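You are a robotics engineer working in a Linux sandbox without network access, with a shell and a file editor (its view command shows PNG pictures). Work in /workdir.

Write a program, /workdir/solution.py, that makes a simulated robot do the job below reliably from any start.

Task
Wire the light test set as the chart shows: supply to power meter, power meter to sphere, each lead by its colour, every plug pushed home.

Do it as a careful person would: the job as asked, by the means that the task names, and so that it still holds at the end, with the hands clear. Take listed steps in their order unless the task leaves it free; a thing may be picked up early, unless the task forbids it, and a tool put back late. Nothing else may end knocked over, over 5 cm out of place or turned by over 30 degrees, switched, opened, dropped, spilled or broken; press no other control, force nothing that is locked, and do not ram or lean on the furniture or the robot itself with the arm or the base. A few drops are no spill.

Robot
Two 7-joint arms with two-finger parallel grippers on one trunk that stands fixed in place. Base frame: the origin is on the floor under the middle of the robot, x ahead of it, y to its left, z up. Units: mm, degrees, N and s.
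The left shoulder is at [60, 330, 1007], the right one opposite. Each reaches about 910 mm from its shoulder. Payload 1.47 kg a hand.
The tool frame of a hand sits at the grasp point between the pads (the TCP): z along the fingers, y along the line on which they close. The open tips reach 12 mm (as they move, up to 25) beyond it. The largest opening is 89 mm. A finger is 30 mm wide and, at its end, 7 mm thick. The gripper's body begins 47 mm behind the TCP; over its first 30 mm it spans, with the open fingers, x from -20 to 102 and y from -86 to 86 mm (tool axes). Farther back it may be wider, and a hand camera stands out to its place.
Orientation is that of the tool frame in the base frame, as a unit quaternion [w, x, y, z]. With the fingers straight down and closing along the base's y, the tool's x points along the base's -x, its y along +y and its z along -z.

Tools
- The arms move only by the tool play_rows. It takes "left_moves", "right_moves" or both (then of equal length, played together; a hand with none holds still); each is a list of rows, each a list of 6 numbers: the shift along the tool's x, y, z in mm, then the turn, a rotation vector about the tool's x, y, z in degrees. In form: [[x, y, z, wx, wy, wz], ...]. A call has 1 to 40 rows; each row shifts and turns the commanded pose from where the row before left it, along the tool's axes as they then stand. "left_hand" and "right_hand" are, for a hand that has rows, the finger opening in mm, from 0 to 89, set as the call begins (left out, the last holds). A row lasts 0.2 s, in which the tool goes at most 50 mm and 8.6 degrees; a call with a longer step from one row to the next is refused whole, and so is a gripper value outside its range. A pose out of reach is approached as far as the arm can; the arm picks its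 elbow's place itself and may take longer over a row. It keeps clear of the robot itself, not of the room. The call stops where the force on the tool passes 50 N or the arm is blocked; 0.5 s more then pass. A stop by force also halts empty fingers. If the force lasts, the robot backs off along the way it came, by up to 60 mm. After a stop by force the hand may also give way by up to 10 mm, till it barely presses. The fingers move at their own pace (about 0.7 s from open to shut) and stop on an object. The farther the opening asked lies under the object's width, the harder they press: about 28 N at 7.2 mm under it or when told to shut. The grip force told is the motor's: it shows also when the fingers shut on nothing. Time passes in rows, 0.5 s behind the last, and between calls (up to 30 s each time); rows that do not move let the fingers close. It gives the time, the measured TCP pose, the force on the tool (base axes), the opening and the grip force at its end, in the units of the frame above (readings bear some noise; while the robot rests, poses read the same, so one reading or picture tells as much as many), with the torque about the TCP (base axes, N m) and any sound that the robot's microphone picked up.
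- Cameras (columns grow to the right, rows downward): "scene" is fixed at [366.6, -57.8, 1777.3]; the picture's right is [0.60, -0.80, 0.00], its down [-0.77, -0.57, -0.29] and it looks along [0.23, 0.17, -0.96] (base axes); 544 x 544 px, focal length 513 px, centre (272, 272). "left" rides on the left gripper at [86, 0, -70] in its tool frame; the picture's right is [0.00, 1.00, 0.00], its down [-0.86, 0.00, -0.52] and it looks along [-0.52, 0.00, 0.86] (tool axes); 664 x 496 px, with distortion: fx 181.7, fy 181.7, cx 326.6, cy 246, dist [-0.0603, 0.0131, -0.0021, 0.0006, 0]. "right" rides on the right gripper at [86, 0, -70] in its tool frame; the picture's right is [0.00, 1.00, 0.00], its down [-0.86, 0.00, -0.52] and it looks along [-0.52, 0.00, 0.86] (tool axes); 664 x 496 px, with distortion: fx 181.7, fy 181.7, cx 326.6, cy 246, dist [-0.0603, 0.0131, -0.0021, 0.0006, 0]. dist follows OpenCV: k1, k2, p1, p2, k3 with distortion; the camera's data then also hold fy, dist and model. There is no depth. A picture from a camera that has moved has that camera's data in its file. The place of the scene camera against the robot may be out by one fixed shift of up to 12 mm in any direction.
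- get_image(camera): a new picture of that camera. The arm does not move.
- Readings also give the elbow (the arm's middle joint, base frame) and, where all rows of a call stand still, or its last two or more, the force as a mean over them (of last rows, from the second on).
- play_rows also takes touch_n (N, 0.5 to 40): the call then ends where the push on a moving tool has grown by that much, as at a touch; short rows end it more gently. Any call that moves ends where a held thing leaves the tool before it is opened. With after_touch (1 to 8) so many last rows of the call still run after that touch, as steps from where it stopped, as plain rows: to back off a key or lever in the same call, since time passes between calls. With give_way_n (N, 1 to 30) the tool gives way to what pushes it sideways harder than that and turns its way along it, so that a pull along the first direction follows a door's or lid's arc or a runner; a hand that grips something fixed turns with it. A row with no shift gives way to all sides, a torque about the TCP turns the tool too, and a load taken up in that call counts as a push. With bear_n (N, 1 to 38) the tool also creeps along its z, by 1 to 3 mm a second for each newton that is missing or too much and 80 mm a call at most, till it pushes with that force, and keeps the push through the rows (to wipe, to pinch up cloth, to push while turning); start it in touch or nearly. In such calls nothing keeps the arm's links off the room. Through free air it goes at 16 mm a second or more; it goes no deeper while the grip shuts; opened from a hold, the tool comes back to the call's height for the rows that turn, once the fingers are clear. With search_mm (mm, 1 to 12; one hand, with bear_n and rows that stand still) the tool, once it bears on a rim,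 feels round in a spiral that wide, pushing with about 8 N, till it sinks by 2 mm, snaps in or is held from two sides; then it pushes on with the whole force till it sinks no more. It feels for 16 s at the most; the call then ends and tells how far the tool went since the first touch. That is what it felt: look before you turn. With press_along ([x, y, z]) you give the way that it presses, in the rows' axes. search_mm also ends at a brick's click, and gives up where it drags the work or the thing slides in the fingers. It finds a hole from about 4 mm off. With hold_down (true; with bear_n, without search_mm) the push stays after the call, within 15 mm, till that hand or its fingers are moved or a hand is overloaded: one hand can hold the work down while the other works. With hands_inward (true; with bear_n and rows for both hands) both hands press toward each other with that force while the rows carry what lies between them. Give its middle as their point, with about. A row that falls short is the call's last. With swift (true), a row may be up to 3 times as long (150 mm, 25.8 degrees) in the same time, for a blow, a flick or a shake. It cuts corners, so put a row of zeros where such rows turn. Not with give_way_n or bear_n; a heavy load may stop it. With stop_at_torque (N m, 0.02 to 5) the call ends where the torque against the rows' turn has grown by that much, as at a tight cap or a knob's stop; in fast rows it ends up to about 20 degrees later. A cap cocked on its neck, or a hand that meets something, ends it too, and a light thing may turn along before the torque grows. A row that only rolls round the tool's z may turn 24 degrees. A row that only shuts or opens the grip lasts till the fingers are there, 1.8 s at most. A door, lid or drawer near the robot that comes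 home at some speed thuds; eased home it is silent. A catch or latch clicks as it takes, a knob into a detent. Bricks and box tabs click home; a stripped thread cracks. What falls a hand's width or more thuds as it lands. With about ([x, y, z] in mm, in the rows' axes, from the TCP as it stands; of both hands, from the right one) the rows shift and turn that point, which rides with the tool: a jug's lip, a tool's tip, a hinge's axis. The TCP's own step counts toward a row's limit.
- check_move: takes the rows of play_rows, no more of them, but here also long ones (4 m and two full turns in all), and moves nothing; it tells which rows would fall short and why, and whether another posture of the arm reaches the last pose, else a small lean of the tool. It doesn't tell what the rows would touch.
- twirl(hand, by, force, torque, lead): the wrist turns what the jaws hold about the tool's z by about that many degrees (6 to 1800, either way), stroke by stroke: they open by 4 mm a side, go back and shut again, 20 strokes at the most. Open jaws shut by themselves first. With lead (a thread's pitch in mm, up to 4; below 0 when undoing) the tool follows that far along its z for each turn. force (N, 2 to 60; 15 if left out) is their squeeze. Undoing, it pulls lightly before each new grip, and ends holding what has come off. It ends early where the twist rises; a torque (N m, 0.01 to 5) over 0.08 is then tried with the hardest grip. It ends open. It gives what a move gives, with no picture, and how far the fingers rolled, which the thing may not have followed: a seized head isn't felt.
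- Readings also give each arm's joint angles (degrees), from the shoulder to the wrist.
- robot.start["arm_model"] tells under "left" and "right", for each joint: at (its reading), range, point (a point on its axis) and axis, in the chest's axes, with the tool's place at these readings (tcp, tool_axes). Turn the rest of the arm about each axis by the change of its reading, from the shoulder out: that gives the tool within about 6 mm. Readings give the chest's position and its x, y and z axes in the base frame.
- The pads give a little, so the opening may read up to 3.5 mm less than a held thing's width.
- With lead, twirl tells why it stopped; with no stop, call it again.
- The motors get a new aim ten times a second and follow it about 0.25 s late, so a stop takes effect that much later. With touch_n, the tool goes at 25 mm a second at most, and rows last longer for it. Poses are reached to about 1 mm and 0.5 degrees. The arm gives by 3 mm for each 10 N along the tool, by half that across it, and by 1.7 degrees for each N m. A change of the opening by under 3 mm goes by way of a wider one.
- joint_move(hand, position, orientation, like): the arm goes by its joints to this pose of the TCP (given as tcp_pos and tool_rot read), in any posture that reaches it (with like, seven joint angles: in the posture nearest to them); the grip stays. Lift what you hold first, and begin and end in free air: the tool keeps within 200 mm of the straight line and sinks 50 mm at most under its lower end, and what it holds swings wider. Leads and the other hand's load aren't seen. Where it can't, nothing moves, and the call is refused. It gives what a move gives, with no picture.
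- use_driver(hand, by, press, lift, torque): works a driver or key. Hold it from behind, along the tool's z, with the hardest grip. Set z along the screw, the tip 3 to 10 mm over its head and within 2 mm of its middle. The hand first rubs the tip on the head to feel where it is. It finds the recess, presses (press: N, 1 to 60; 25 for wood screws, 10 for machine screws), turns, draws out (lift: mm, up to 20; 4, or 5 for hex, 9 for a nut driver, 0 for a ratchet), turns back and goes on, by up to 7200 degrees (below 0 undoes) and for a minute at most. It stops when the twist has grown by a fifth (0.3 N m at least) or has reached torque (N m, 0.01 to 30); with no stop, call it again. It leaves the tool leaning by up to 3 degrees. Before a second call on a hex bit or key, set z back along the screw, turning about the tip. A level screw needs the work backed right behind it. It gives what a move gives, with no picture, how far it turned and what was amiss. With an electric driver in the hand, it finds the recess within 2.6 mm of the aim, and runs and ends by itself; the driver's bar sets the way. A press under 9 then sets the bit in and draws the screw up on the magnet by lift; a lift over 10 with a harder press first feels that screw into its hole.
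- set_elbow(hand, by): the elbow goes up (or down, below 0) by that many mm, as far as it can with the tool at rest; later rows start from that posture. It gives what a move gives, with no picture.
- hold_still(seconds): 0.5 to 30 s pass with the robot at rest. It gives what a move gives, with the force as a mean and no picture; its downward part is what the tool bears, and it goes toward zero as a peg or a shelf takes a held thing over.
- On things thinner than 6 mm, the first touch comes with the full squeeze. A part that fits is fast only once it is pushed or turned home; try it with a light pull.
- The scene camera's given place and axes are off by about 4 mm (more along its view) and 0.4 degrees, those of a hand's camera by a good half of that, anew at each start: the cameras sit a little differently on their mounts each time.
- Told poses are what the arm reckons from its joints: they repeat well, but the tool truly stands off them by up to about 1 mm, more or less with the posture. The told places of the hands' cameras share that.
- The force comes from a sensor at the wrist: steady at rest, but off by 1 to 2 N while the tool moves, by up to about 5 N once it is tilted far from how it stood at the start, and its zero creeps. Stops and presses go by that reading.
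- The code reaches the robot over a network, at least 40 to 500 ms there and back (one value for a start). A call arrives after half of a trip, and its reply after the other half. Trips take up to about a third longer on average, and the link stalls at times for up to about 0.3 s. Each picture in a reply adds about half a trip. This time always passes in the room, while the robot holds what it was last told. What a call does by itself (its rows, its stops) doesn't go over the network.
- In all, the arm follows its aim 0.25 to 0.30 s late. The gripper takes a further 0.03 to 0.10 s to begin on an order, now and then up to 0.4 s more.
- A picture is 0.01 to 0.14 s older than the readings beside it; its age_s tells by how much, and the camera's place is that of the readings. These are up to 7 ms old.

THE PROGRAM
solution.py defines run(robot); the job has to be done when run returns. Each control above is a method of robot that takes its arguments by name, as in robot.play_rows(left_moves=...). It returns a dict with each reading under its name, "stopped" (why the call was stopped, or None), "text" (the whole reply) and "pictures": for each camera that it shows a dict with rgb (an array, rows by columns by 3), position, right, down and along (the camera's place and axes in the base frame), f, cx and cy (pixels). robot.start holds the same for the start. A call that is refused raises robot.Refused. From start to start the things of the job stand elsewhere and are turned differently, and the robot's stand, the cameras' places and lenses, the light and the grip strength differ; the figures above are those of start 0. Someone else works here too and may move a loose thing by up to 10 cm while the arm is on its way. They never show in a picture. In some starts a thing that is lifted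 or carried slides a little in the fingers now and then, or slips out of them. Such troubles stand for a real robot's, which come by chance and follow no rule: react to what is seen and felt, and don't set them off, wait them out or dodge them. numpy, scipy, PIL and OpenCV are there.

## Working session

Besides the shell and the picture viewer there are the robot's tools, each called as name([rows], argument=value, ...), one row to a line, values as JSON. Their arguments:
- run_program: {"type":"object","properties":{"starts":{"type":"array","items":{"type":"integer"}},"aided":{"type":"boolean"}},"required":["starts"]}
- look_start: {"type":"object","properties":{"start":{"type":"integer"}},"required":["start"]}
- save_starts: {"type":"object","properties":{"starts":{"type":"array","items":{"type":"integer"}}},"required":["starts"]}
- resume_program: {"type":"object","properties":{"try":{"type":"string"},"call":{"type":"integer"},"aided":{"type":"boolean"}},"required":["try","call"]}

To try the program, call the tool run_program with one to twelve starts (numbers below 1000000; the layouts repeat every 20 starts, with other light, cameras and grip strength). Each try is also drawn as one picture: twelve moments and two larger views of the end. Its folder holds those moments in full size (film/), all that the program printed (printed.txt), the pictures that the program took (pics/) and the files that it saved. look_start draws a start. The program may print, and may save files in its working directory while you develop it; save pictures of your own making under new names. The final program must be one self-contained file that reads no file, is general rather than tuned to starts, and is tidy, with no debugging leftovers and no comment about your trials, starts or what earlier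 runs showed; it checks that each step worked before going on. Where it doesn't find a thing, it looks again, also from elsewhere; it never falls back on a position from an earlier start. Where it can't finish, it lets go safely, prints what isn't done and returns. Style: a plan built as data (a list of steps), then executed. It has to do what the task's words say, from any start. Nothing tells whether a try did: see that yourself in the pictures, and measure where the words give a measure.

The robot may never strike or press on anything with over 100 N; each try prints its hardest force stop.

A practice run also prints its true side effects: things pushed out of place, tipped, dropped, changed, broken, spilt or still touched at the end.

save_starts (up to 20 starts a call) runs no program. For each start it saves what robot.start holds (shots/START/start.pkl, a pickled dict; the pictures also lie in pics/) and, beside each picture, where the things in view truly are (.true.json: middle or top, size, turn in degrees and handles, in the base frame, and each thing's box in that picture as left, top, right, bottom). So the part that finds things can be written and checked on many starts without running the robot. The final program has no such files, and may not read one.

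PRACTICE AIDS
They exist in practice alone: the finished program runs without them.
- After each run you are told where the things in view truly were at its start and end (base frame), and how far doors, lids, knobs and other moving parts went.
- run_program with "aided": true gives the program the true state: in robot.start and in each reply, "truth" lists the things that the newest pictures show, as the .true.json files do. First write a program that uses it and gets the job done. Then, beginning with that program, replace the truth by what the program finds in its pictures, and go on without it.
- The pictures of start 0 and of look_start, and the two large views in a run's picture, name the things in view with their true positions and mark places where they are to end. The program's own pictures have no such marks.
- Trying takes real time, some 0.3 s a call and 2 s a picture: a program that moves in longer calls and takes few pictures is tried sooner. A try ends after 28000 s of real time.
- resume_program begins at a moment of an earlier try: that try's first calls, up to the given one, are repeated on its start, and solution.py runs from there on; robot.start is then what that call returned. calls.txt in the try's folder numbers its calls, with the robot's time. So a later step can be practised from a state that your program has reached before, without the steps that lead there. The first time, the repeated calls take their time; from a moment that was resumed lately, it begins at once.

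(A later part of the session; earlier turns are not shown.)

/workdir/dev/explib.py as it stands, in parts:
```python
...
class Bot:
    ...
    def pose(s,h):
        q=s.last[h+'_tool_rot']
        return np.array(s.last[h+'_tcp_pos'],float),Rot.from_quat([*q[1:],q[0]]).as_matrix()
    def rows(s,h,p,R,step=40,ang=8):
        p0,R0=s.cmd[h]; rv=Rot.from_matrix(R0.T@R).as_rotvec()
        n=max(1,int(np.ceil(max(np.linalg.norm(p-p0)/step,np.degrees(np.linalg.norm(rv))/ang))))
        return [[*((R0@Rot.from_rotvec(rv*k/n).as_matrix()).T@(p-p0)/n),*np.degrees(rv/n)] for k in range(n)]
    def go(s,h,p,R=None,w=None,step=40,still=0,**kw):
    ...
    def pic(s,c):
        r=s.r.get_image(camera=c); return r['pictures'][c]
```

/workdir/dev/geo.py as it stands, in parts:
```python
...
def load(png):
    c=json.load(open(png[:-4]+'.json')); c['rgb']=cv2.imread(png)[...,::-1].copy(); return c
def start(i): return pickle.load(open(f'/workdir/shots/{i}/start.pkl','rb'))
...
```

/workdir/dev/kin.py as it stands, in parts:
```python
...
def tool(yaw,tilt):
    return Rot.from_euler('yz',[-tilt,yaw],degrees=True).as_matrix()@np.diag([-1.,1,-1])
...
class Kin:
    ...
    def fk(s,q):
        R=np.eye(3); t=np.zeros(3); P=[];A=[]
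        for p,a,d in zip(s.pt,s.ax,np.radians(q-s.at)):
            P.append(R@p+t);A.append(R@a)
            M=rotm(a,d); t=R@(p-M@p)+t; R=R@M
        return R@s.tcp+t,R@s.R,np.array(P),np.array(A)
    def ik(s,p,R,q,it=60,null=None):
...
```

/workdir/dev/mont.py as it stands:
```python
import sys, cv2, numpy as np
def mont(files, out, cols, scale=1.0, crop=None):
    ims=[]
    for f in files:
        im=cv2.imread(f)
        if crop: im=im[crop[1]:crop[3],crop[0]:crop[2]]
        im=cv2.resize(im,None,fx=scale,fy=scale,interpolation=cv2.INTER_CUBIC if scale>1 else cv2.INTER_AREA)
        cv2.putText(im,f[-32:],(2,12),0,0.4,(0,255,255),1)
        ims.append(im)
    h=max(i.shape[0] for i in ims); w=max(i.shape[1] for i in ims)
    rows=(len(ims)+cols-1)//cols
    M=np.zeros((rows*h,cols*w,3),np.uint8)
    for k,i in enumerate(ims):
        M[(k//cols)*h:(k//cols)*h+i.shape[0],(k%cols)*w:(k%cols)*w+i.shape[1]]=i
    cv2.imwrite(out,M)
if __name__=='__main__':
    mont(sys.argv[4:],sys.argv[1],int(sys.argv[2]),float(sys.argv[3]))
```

View /workdir/dev/m1.png

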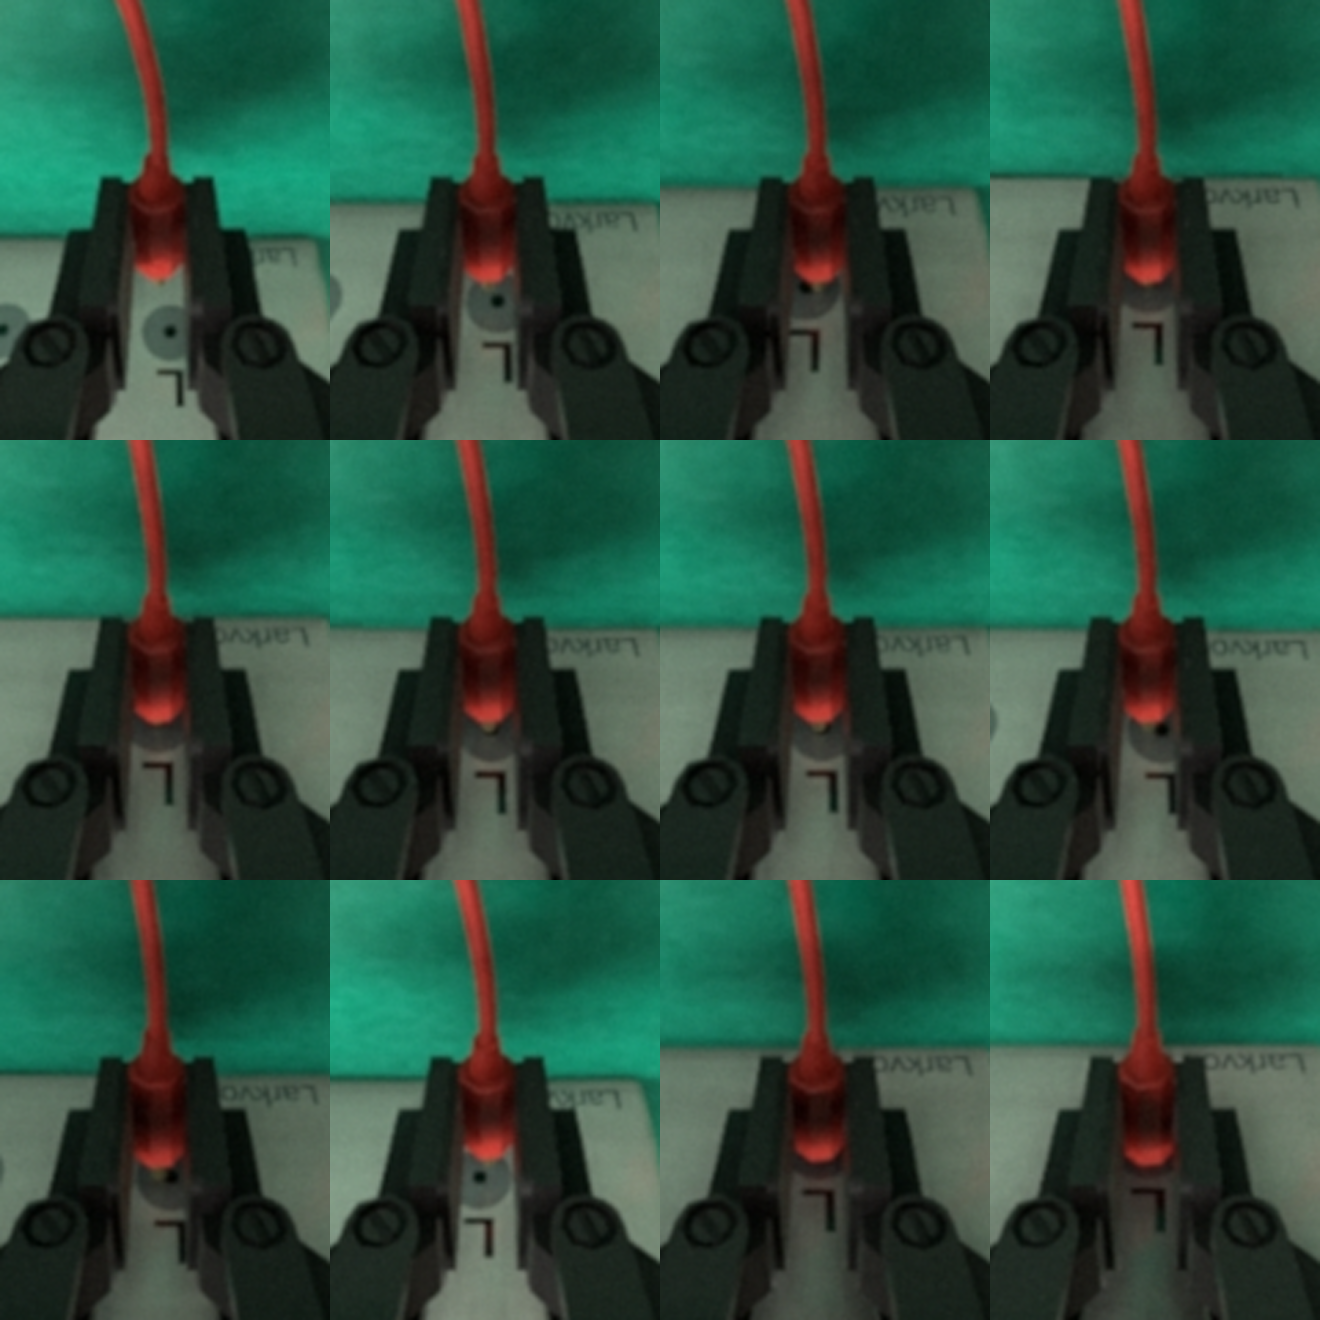

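```bash
cd /workdir/dev; cat > t_l.py <<'E'
from geo import *
np.set_printoptions(precision=0,suppress=True,linewidth=200)
s=start(0)
for h in ('left','right'):
    m=s['arm_model'][h]; print(h,m['range']); 
print(s['arm_model']['left']); print([k for k in s])
for i in range(20):
    T={}
    for f in glob.glob(f'/workdir/shots/{i}/pics/*.true.json'):
        j=json.load(open(f)); j=j if isinstance(j,list) else j.get('things',j)
        for t in j:
            if 'plug' in t['name']: T[(t['name'][:3],round(t['centre'][0]),round(t['centre'][1]))]=round((t['yaw']+90+180)%360-180)
    print(i,' '.join(f'{k[0]}({k[1]},{k[2]},{v})' for k,v in sorted(T.items(),key=lambda kv:-kv[0][2])))
E
python t_l.py; grep -h "^go" ../runs/005_start0/printed.txt | sed -E 's/ -> .* stop/ stop/' | cut -c1-200
```

```text
left [[-175.0, 175.0], [-116.0, 118.0], [-175.0, 175.0], [-3.0, 181.0], [-175.0, 175.0], [-95.0, 178.0], [-175.0, 175.0]]
right [[-175.0, 175.0], [-116.0, 118.0], [-175.0, 175.0], [-3.0, 181.0], [-175.0, 175.0], [-95.0, 178.0], [-175.0, 175.0]]
{'at': [73.56, -22.9, -41.74, 115.54, -15.09, 82.3, -143.84], 'range': [[-175.0, 175.0], [-116.0, 118.0], [-175.0, 175.0], [-3.0, 181.0], [-175.0, 175.0], [-95.0, 178.0], [-175.0, 175.0]], 'point': [[60.0, 330.0, 0.0], [60.0, 330.0, 0.0], [27.7, 439.3, 269.9], [71.5, 414.6, 285.2], [365.3, 224.4, 312.9], [365.3, 224.4, 312.9], [426.5, 179.5, 215.8]], 'axis': [[0.0, 0.0, -1.0], [0.9591, 0.2831, 0.0], [0.1101, -0.3732, -0.9212], [0.542, 0.7994, -0.259], [-0.7992, 0.5857, 0.1353], [0.591, 0.8067, -0.0011], [0.0017, 0.0002, 1.0]], 'slides': [False, False, False, False, False, False, False], 'tcp': [426.2, 179.4, 66.0], 'tool_axes': [[-1.0, 0.0011, 0.0017], [0.0011, 1.0, -0.0002], [-0.0017, -0.0002, -1.0]]}
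['stopped', 'text', 'time_s', 'left_tcp_pos', 'left_tool_rot', 'left_contact_force', 'left_ft_torque', 'left_gripper_width', 'left_finger_force', 'left_joint angles', 'left_elbow', 'right_tcp_pos', 'right_tool_rot', 'right_contact_force', 'right_ft_torque', 'right_gripper_width', 'right_finger_force', 'right_joint angles', 'right_elbow', 'chest position', 'chest axes', 'pictures', 'arm_model']
0 red(491,205,17) bla(600,137,19) red(519,109,17) bla(632,42,19) yel(620,-8,-6) yel(610,-107,-6) blu(554,-201,5) blu(563,-301,5)
1 red(571,277,-15) red(546,180,-15) bla(556,-39,-22) yel(605,-112,-31) bla(513,-127,-24) yel(554,-198,-31) blu(565,-243,-2) blu(561,-343,-2)
2 red(544,39,-20) bla(600,-28,-10) red(508,-58,-18) bla(584,-127,-10) yel(605,-185,-24) yel(564,-277,-24) blu(544,-373,22) blu(581,-466,22)
3 red(592,240,-11) red(573,142,-11) bla(532,100,7) bla(544,1,7) yel(566,-119,10) yel(583,-218,10) blu(560,-286,2) blu(564,-386,2)
4 red(648,335,7) red(660,236,7) bla(599,109,19) bla(631,15,19) yel(626,-48,18) yel(656,-143,18) blu(551,-210,17) blu(581,-305,17)
5 red(511,172,4) red(518,72,4) bla(470,15,8) bla(483,-84,8) yel(520,-133,-32) yel(467,-218,-32) blu(514,-316,5) blu(523,-416,5)
6 red(554,175,30) red(603,90,23) bla(642,19,-18) bla(608,-78,-20) yel(630,-121,1) yel(631,-220,1) blu(624,-309,20) blu(658,-403,20)
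7 red(521,182,-12) red(500,85,-12) bla(607,-84,-3) yel(552,-134,4) bla(601,-184,-4) yel(550,-235,3) blu(529,-305,-34) blu(480,-389,-34)
8 red(550,329,-1) red(548,231,-8) bla(542,182,-13) bla(507,89,-21) yel(509,20,15) yel(536,-77,17) blu(518,-162,-18) blu(454,-231,-22)
9 red(415,360,9) red(431,261,9) bla(498,150,8) bla(513,51,8) yel(479,7,15) blu(404,-59,-6) yel(505,-90,15) blu(388,-154,-8)
10 red(544,189,4) red(551,90,4) bla(493,2,2) bla(496,-98,2) yel(513,-153,19) blu(441,-202,-19) yel(546,-247,19) blu(409,-296,-19)
11 red(612,318,-6) red(602,219,-6) bla(606,139,31) bla(657,53,31) yel(615,-53,-7) yel(603,-152,-7) blu(652,-224,-13) blu(630,-321,-13)
12 red(419,369,11) red(439,271,11) bla(467,166,18) bla(497,71,15) yel(484,9,-25) yel(445,-84,-25) blu(422,-152,-15) blu(396,-249,-15)
13 red(586,233,-12) red(566,135,-12) bla(596,55,-3) yel(561,6,-8) bla(590,-45,-3) yel(548,-93,-8) blu(595,-248,7) blu(607,-347,7)
14 red(561,184,21) red(597,90,21) bla(535,14,2) bla(538,-86,2) yel(543,-148,32) yel(597,-233,32) blu(599,-353,-35) blu(542,-436,-35)
15 red(501,289,7) red(513,189,7) bla(538,63,-34) bla(483,-20,-34) yel(567,-96,-14) yel(543,-194,-14) blu(496,-262,19) blu(529,-357,19)
16 red(603,334,-2) red(599,262,14) bla(661,182,-23) bla(621,91,-23) yel(603,28,-32) yel(550,-57,-32) blu(587,-171,15) blu(613,-268,15)
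17 red(487,227,-7) red(476,127,-8) bla(595,97,-29) bla(546,10,-29) yel(554,-111,-9) yel(538,-210,-8) blu(543,-254,-34) blu(493,-344,-31)
18 red(620,213,0) red(620,113,0) bla(572,57,-26) bla(525,-35,-27) yel(605,-56,-29) yel(560,-145,-29) blu(522,-272,-24) blu(482,-364,-24)
19 red(402,244,26) bla(543,166,-13) red(445,154,24) bla(517,69,-16) yel(496,7,0) yel(496,-93,0) blu(483,-187,19) blu(515,-281,19)
go right [ 400. -400. 1000.] stop None pics [] t 2.4 J [41.7, -36.5, -43.2, 134.4, -24.7, 75.4, -168.8]
go left [470. 150. 950.] stop None pics [] t 4.4 J [60.9, -20.3, -33.4, 145.5, -48.3, 33.1, -116.0]
go left [613.62 134.5  900.  ] stop None pics [] t 6.9 J [51.0, 31.6, -39.5, 92.9, 22.0, 63.4, -174.3]
go left [507.53 105.49 824.65] stop None pics [] t 9.3 J [78.0, 21.1, -49.7, 127.5, 16.1, 32.6, -145.0]
go left [588.66 133.1  824.65] stop None pics [] t 11.6 J [61.4, 30.9, -42.2, 112.5, 21.9, 38.1, -152.9]
go left [ 400.  400. 1000.] stop None pics [] t 14.9 J [50.1, -42.1, -48.5, 133.9, -30.5, 78.6, -163.3]
go right [ 470. -150.  950.] stop None pics [] t 17.5 J [45.8, -18.2, -19.4, 146.6, -40.4, 28.8, -122.1]
go right [ 613.62 -165.5   900.  ] stop None pics [] t 20.0 J [39.8, 26.6, -27.9, 96.1, 14.1, 60.8, -172.4]
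go right [ 542.05 -202.05  824.65] stop None pics [] t 22.3 J [43.4, 14.1, -27.8, 130.3, 9.8, 27.7, -176.4]
go right [ 551.05 -302.05  824.65] stop None pics [] t 24.5 J [-16.2, 12.0, 19.0, 132.1, -7.5, 26.8, -176.5]
go right [ 400. -400. 1000.] stop None pics [] t 27.4 J [-132.2, 40.4, 132.9, 134.1, -29.0, 77.3, -165.0]
```

```bash
cd /workdir/dev; cat > t_k.py <<'E'
from geo import *
from kin import *
np.set_printoptions(precision=0,suppress=True,linewidth=200)
def swivel(K,P,sg):
    S,E,W=P[0],P[3],P[5]
    a=(W-S)/np.linalg.norm(W-S); up=np.array([0,0,1.])-a[2]*a; up/=np.linalg.norm(up); out=np.cross(up,a)*sg
    return np.degrees(np.arctan2((E-S)@out,(E-S)@up))
for i in range(0,20,2):
    s=start(i)
    for h,sg in (('left',1),('right',-1)):
        K=Kin(s,h); q0=np.array(s[h+'_joint angles']); p0,R0,P,_=K.fk(q0)
        line=f'{i} {h} {q0} {p0} sw {swivel(K,P,sg):.0f} S {P[0]}'
        for tgt,seed in (([400,400*sg,1000],[-127,43,130,134,-32,80,-161]),([470,150*sg,1000],[-60,35,85,130,-35,70,-130])):
            q,e,P=K.ik(np.array(tgt),tool(0,0),seed)
            path=np.array([K.fk(q0+(q-q0)*t)[0] for t in np.linspace(0,1,21)])
            line+=f' | {q} sw {swivel(K,P,sg):.0f} xmax {path[:,0].max():.0f} zmin {path[:,2].min():.0f}'
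        print(line)
E
python t_k.py
```

```text
0 left [  74.  -23.  -42.  116.  -15.   82. -144.] [ 426.  179. 1073.] sw 21 S [  60.  330. 1007.] | [-127.   44.  130.  134.  -32.   80. -161.] sw 44 xmax 436 zmin 852 | [ -69.   30.  106.  116.  -30.   75. -133.] sw 35 xmax 470 zmin 915
0 right [  56.  -21.  -18.  110.   -6.   90. -141.] [ 369. -130. 1127.] sw 10 S [  60. -330. 1007.] | [-127.   44.  130.  134.  -32.   80. -161.] sw 44 xmax 411 zmin 876 | [ -69.   30.  106.  116.  -30.   75. -133.] sw 35 xmax 470 zmin 931
2 left [  33.   -8.    8.  111.    1.   77. -139.] [ 390.   37. 1054.] sw -1 S [  60.  330. 1007.] | [-127.   44.  130.  134.  -32.   80. -161.] sw 44 xmax 418 zmin 877 | [ -69.   30.  106.  116.  -30.   75. -132.] sw 35 xmax 470 zmin 927
2 right [  86.  -49.  -45.  113.  -34.  104. -136.] [ 397. -289. 1125.] sw 62 S [  60. -330. 1007.] | [-127.   44.  130.  134.  -32.   80. -161.] sw 44 xmax 414 zmin 884 | [ -69.   30.  106.  116.  -30.   75. -132.] sw 35 xmax 470 zmin 944
4 left [  72.  -28.  -42.  124.  -19.   79. -143.] [ 416.  203. 1040.] sw 26 S [  60.  330. 1007.] | [-127.   44.  130.  134.  -32.   80. -161.] sw 44 xmax 424 zmin 844 | [ -69.   30.  106.  116.  -30.   75. -132.] sw 35 xmax 470 zmin 909
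4 right [  72.  -14.  -40.  113.   -9.   78. -146.] [ 441. -137. 1056.] sw 11 S [  60. -330. 1007.] | [-127.   44.  130.  134.  -32.   80. -161.] sw 44 xmax 448 zmin 843 | [ -69.   30.  106.  116.  -30.   75. -132.] sw 35 xmax 470 zmin 905
6 left [  52.  -19.  -14.  118.   -5.   81. -141.] [ 376.  110. 1075.] sw 7 S [  60.  330. 1007.] | [-127.   44.  130.  134.  -32.   80. -161.] sw 44 xmax 405 zmin 860 | [ -69.   30.  106.  116.  -30.   75. -133.] sw 35 xmax 470 zmin 916
6 right [  76.  -41.  -41.  119.  -26.   94. -139.] [ 389. -252. 1103.] sw 44 S [  60. -330. 1007.] | [-127.   44.  130.  134.  -32.   80. -161.] sw 44 xmax 409 zmin 870 | [ -69.   30.  106.  116.  -30.   75. -133.] sw 35 xmax 470 zmin 931
8 left [  72.  -28.  -41.  120.  -18.   82. -143.] [ 416.  204. 1062.] sw 26 S [  60.  330. 1007.] | [-127.   44.  130.  134.  -32.   80. -161.] sw 44 xmax 426 zmin 851 | [ -69.   30.  106.  116.  -30.   75. -132.] sw 35 xmax 470 zmin 914
8 right [  27.   -4.    4.  109.    0.   75. -149.] [ 454.  -92. 1040.] sw -0 S [  60. -330. 1007.] | [-127.   44.  130.  134.  -32.   80. -161.] sw 44 xmax 459 zmin 872 | [ -69.   30.  106.  116.  -30.   75. -133.] sw 35 xmax 470 zmin 922
10 left [  28.   -1.    5.  106.    0.   75. -147.] [ 457.   71. 1042.] sw -0 S [  60.  330. 1007.] | [-127.   44.  130.  134.  -32.   80. -161.] sw 44 xmax 463 zmin 876 | [ -69.   30.  106.  116.  -30.   75. -132.] sw 35 xmax 470 zmin 927
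10 right [  85.  -44.  -46.  110.  -31.  102. -139.] [ 406. -281. 1135.] sw 55 S [  60. -330. 1007.] | [-127.   44.  130.  134.  -32.   80. -161.] sw 44 xmax 422 zmin 884 | [ -69.   30.  106.  116.  -30.   75. -133.] sw 35 xmax 470 zmin 942
12 left [  60.  -30.  -22.  116.  -11.   92. -140.] [ 352.  172. 1128.] sw 19 S [  60.  330. 1007.] | [-127.   44.  130.  134.  -32.   80. -161.] sw 44 xmax 402 zmin 873 | [ -69.   30.  106.  116.  -30.   75. -132.] sw 35 xmax 470 zmin 929
12 right [  44.  -14.   -6.  117.   -2.   77. -141.] [ 383.  -83. 1055.] sw 2 S [  60. -330. 1007.] | [-127.   44.  130.  134.  -32.   80. -161.] sw 44 xmax 407 zmin 860 | [ -69.   30.  106.  116.  -30.   75. -133.] sw 35 xmax 470 zmin 915
14 left [  43.  -13.   -5.  104.   -1.   90. -142.] [ 382.   88. 1133.] sw 2 S [  60.  330. 1007.] | [-127.   44.  130.  134.  -32.   80. -161.] sw 44 xmax 424 zmin 889 | [ -69.   30.  106.  116.  -30.   75. -133.] sw 35 xmax 470 zmin 940
14 right [  73.  -44.  -42.  127.  -28.   89. -139.] [ 382. -262. 1059.] sw 44 S [  60. -330. 1007.] | [-127.   44.  130.  133.  -32.   80. -161.] sw 44 xmax 400 zmin 860 | [ -69.   30.  106.  116.  -30.   75. -133.] sw 35 xmax 470 zmin 923
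16 left [  52.  -32.  -17.  121.   -9.   90. -143.] [ 343.  188. 1113.] sw 16 S [  60.  330. 1007.] | [-127.   44.  130.  134.  -32.   80. -161.] sw 44 xmax 400 zmin 869 | [ -69.   30.  106.  116.  -30.   75. -132.] sw 35 xmax 470 zmin 926
16 right [  83.  -28.  -49.  119.  -21.   81. -139.] [ 425. -183. 1052.] sw 29 S [  60. -330. 1007.] | [-127.   44.  130.  134.  -32.   80. -161.] sw 44 xmax 434 zmin 848 | [ -69.   30.  106.  116.  -30.   75. -132.] sw 35 xmax 470 zmin 913
18 left [  27.   -6.    2.  110.    0.   76. -151.] [ 450.  110. 1052.] sw -0 S [  60.  330. 1007.] | [-127.   44.  130.  134.  -32.   80. -161.] sw 44 xmax 455 zmin 872 | [ -69.   30.  106.  116.  -30.   75. -132.] sw 35 xmax 470 zmin 923
18 right [  75.  -41.  -44.  128.  -27.   85. -138.] [ 393. -243. 1044.] sw 40 S [  60. -330. 1007.] | [-127.   44.  130.  134.  -32.   80. -161.] sw 44 xmax 406 zmin 854 | [ -69.   30.  106.  116.  -30.   75. -132.] sw 35 xmax 470 zmin 917
```

```bash
cd /workdir/dev; cat explib.py kin.py > ../solution.py; cat >> ../solution.py <<'E'
def swivel(P,sg):
    S,E,W=P[0],P[3],P[5]
    a=(W-S)/np.linalg.norm(W-S); up=np.array([0,0,1.])-a[2]*a; up/=np.linalg.norm(up); out=np.cross(up,a)*sg
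    return np.degrees(np.arctan2((E-S)@out,(E-S)@up))
def run(robot):
    import builtins
    f=open('log.txt','w'); pr=builtins.print
    globals()['print']=lambda *a:None
    log=lambda *a:pr(*a,file=f,flush=True)
    b=Bot(robot); K={h:Kin(robot.start,h) for h in ('left','right')}
    def quat(R):
        q=Rot.from_matrix(R).as_quat(); return [float(v) for v in (q[3],*q[:3])]
    def st(h,tag):
        q=np.array(b.last[h+'_joint angles']); log(tag,h,b.pose(h)[0],q,'sw',round(swivel(K[h].fk(q)[2],1 if h=='left' else -1)),b.last[h+'_elbow'],b.last['time_s'],b.last['stopped'])
    def jm(h,p,R,like):
        try:
            b.last=robot.joint_move(hand=h,position=[float(v) for v in p],orientation=quat(R),like=[float(v) for v in like]); b.cmd[h]=(np.array(p,float),R); st(h,'jm'); return True
        except robot.Refused as e: log('refused',e); return False
    for h,sg in (('right',-1),('left',1)):
        tgt=[-127,43,130,134,-32,80,-161]
        if not jm(h,[400,400*sg,1000],tool(0,0),tgt):
            q0=np.array(b.last[h+'_joint angles'])
            for t in (.25,.5,.75,1):
                q=q0+(tgt-q0)*t; p,R,_,_=K[h].fk(q); jm(h,p,R,q)
    log(b.last['text'])
    h='left'
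    for p,R in (([600,200,900],tool(0,5)),([560,250,830],tool(-30,10)),([640,300,830],tool(0,10)),([640,0,830],tool(0,10)),([500,0,830],tool(-35,10)),([500,0,830],tool(60,10)),([640,-100,900],tool(0,5)),([450,350,830],tool(-20,5)),([600,200,900],tool(0,5))):
        r=robot.check_move(left_moves=[[float(v) for v in x] for x in b.rows(h,np.array(p,float),R)]); log('   ',{k:v for k,v in r.items() if k!='truth'})
        b.go(h,p,R); st(h,str(p))
    for by in (-60,-60,100):
        b.last=robot.set_elbow(hand=h,by=by); st(h,'elbow')
        b.go(h,[620,180,900]); st(h,' then')
    log(b.last['text'])
    b.go(h,[450,400,1000],tool(0,0),still=2); b.pic('left'); b.pic('scene')
E
```

```text
(no output)
```

run_program(starts=[4])

```text
start 4: the program ran to its end; ended at 43 s after 29 calls; force stops 0; side effects: none; picture: runs/006_start4/film.png
truly, at the start (base frame, mm): red lead middle [541.0, 271.0, 742.0]; red plug middle [648.0, 335.0, 747.0], turned -83.0 degrees; red plug middle [660.0, 236.0, 747.0], turned -83.0 degrees; black lead middle [507.0, 25.0, 742.0]; black plug middle [599.0, 109.0, 747.0], turned -71.0 degrees; black plug middle [631.0, 15.0, 747.0], turned -71.0 degrees; yellow lead middle [532.0, -130.0, 742.0]; yellow plug middle [626.0, -48.0, 747.0], turned -72.0 degrees; yellow plug middle [656.0, -143.0, 747.0], turned -72.0 degrees; blue lead middle [458.0, -292.0, 742.0]; blue plug middle [551.0, -210.0, 747.0], turned -73.0 degrees; blue plug middle [581.0, -305.0, 747.0], turned -73.0 degrees
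truly, at the end (base frame, mm): red lead middle [541.0, 271.0, 742.0]; red plug middle [648.0, 335.0, 747.0], turned -83.0 degrees; red plug middle [660.0, 236.0, 747.0], turned -83.0 degrees; black lead middle [507.0, 25.0, 742.0]; black plug middle [599.0, 109.0, 747.0], turned -71.0 degrees; black plug middle [631.0, 15.0, 747.0], turned -71.0 degrees; yellow lead middle [532.0, -130.0, 742.0]; yellow plug middle [626.0, -48.0, 747.0], turned -72.0 degrees; yellow plug middle [656.0, -143.0, 747.0], turned -72.0 degrees; blue lead middle [458.0, -292.0, 742.0]; blue plug middle [551.0, -210.0, 747.0], turned -73.0 degrees; blue plug middle [581.0, -305.0, 747.0], turned -73.0 degrees
```

```bash
cd /workdir; cut -c1-420 runs/006_start4/log.txt; ls runs/006_start4/pics
```

```text
jm right [ 399.9 -400.1 1000. ] [-122.9   47.7  128.2  133.3  -35.9   82.3 -158.2] sw 49 [-11.1, -515.9, 1228.1] 4.6 None
jm left [ 399.8  400.4 1000.3] [-122.8   47.5  128.1  133.1  -35.7   82.6 -158.3] sw 49 [-10.8, 514.9, 1229.0] 9.2 None
time_s: 9.2
left_tcp_pos: [399.8, 400.4, 1000.3]
left_tool_rot: [0.0, 0.001, 1.0, 0.0]
left_contact_force: [0.0, 0.2, -0.3]
left_ft_torque: [-0.03, 0.0, 0.0]
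left_gripper_width: 88.8
left_finger_force: 0.1
left_joint angles: [-122.8, 47.5, 128.1, 133.1, -35.7, 82.6, -158.3]
left_elbow: [-10.8, 514.9, 1229.0]
right_tcp_pos: [400.0, -400.0, 999.9]
right_tool_rot: [0.001, -0.001, 1.0, 0.001]
right_contact_force: [-0.9, 0.1, 0.4]
right_ft_torque: [-0.01, -0.13, 0.0]
right_gripper_width: 88.8
right_finger_force: 0.2
right_joint angles: [-122.8, 47.6, 128.1, 133.2, -35.9, 82.4, -158.2]
right_elbow: [-11.1, -515.9, 1228.1]
chest position: [0.1, 0.0, 1007.1]
chest axes: [[1.0, 0.0001, 0.0], [-0.0001, 1.0, 0.0], [0.0, 0.0, 1.0]]
    {'stopped': None, 'text': 'every row is in reach', 'every row is in reach': '', 'pictures': {}}
[600, 200, 900] left [599.9 199.8 900.8] [ -39.7   31.5   62.8  106.4  -35.2   58.1 -142.9] sw 29 [222.9, 404.8, 1244.1] 11.4 None
    {'stopped': None, 'text': 'every row is in reach', 'every row is in reach': '', 'pictures': {}}
[560, 250, 830] left [560.2 249.7 829.7] [ -59.4   35.9   69.8  125.1  -47.4   40.9 -169.7] sw 34 [197.0, 464.9, 1234.1] 13.7 None
    {'stopped': None, 'text': 'every row is in reach', 'every row is in reach': '', 'pictures': {}}
[640, 300, 830] left [640.  299.6 829.6] [ -45.    38.9   54.7  108.5  -46.7   45.2 -146.8] sw 31 [236.8, 447.1, 1216.0] 15.9 None
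    {'stopped': None, 'text': 'every row is in reach', 'every row is in reach': '', 'pictures': {}}
[640, 0, 830] left [640.6   1.2 829.9] [  -2.2   52.2   48.5   81.4  -50.3   59.1 -122.7] sw 37 [314.2, 300.1, 1158.9] 18.9 None
    {'stopped': None, 'text': 'every row is in reach', 'every row is in reach': '', 'pictures': {}}
[500, 0, 830] left [500.1   1.5 830.6] [ -21.6   39.8   64.4  115.6  -52.5   46.  -143.4] sw 36 [268.1, 361.9, 1217.1] 20.6 None
    {'stopped': None, 'text': 'every row is in reach', 'every row is in reach': '', 'pictures': {}}
[500, 0, 830] left [500.2   0.2 830.2] [  1.9  34.4  44.9 104.1 -39.4  59.2 -54.6] sw 24 [255.0, 287.0, 1227.9] 24.4 None
    {'stopped': None, 'text': 'every row is in reach', 'every row is in reach': '', 'pictures': {}}
[640, -100, 900] left [639.7 -99.7 899.8] [  23.8   65.9   46.4   35.3  -44.8   85.1 -131.3] sw 43 [303.0, 182.0, 1094.0] 26.8 None
    {'stopped': None, 'text': 'every row is in reach', 'every row is in reach': '', 'pictures': {}}
[450, 350, 830] left [449.9 350.1 830.3] [ -99.8   36.    94.5  144.4  -50.1   46.1 -167.5] sw 37 [83.1, 506.0, 1246.0] 30.9 None
    {'stopped': None, 'text': 'every row is in reach', 'every row is in reach': '', 'pictures': {}}
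[600, 200, 900] left [599.9 200.6 899.7] [ -43.1   35.7   68.   106.   -40.2   60.5 -140.1] sw 34 [230.0, 422.0, 1233.0] 33.8 None
elbow left [600.  200.4 900. ] [ -49.    53.7   83.9  104.   -59.    73.6 -130.3] sw 56 [256.9, 476.9, 1176.0] 34.9 None
 then left [619.6 179.9 900.1] [ -42.2   54.7   80.7   97.6  -58.9   74.9 -130.5] sw 57 [276.0, 454.9, 1169.9] 35.9 None
elbow left [619.7 180.  900.2] [ -43.    68.7   92.3   96.6  -72.3   86.7 -126. ] sw 75 [295.0, 477.1, 1115.0] 37.0 None
 then left [620.  180.4 900.2] [ -43.    68.6   92.2   96.5  -72.2   86.7 -126.1] sw 74 [294.9, 477.2, 1116.0] 37.8 None
elbow left [620.  181.3 900.1] [ -38.6   43.2   69.5   98.9  -46.5   66.  -136.3] sw 42 [257.9, 424.9, 1207.8] 39.0 None
 then left [619.8 180.8 900.1] [ -38.6   43.2   69.6   99.   -46.6   66.  -136.3] sw 42 [257.9, 424.9, 1207.8] 39.8 None
time_s: 39.8
left_tcp_pos: [619.8, 180.8, 900.1]
left_tool_rot: [0.041, 0.001, 0.999, -0.002]
left_contact_force: [-0.2, 0.6, -0.2]
left_mean force: [0.02, 0.38, -0.12]
left_ft_torque: [-0.1, -0.04, -0.01]
left_gripper_width: 88.8
left_finger_force: 0.0
left_joint angles: [-38.6, 43.2, 69.6, 99.0, -46.6, 66.0, -136.3]
left_elbow: [257.9, 424.9, 1207.8]
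right_tcp_pos: [400.1, -399.9, 999.9]
right_tool_rot: [0.001, -0.001, 1.0, 0.001]
right_contact_force: [-0.5, 0.3, 0.0]
right_mean force: [-0.5, 0.27, 0.03]
right_ft_torque: [-0.05, -0.06, 0.0]
right_gripper_width: 88.8
right_finger_force: 0.1
right_joint angles: [-122.6, 47.8, 128.1, 133.2, -36.0, 82.5, -158.1]
right_elbow: [-9.9, -516.9, 1227.9]
left joints allow a turn about the tool's z of: [40.0, -340.0]
chest position: [0.1, 0.0, 1007.1]
chest axes: [[1.0, 0.0, 0.0], [0.0, 1.0, 0.0], [0.0, 0.0, 1.0]]
000_left.json
000_left.png
000_right.json
000_right.png
000_scene.json
000_scene.png
034_left.json
034_left.png
035_scene.json
035_scene.png
```

```bash
cd /workdir; python dev/mont.py dev/m1.png 2 1.0 runs/006_start4/pics/034_left.png runs/006_start4/pics/035_scene.png
```

```text
(no output)
```

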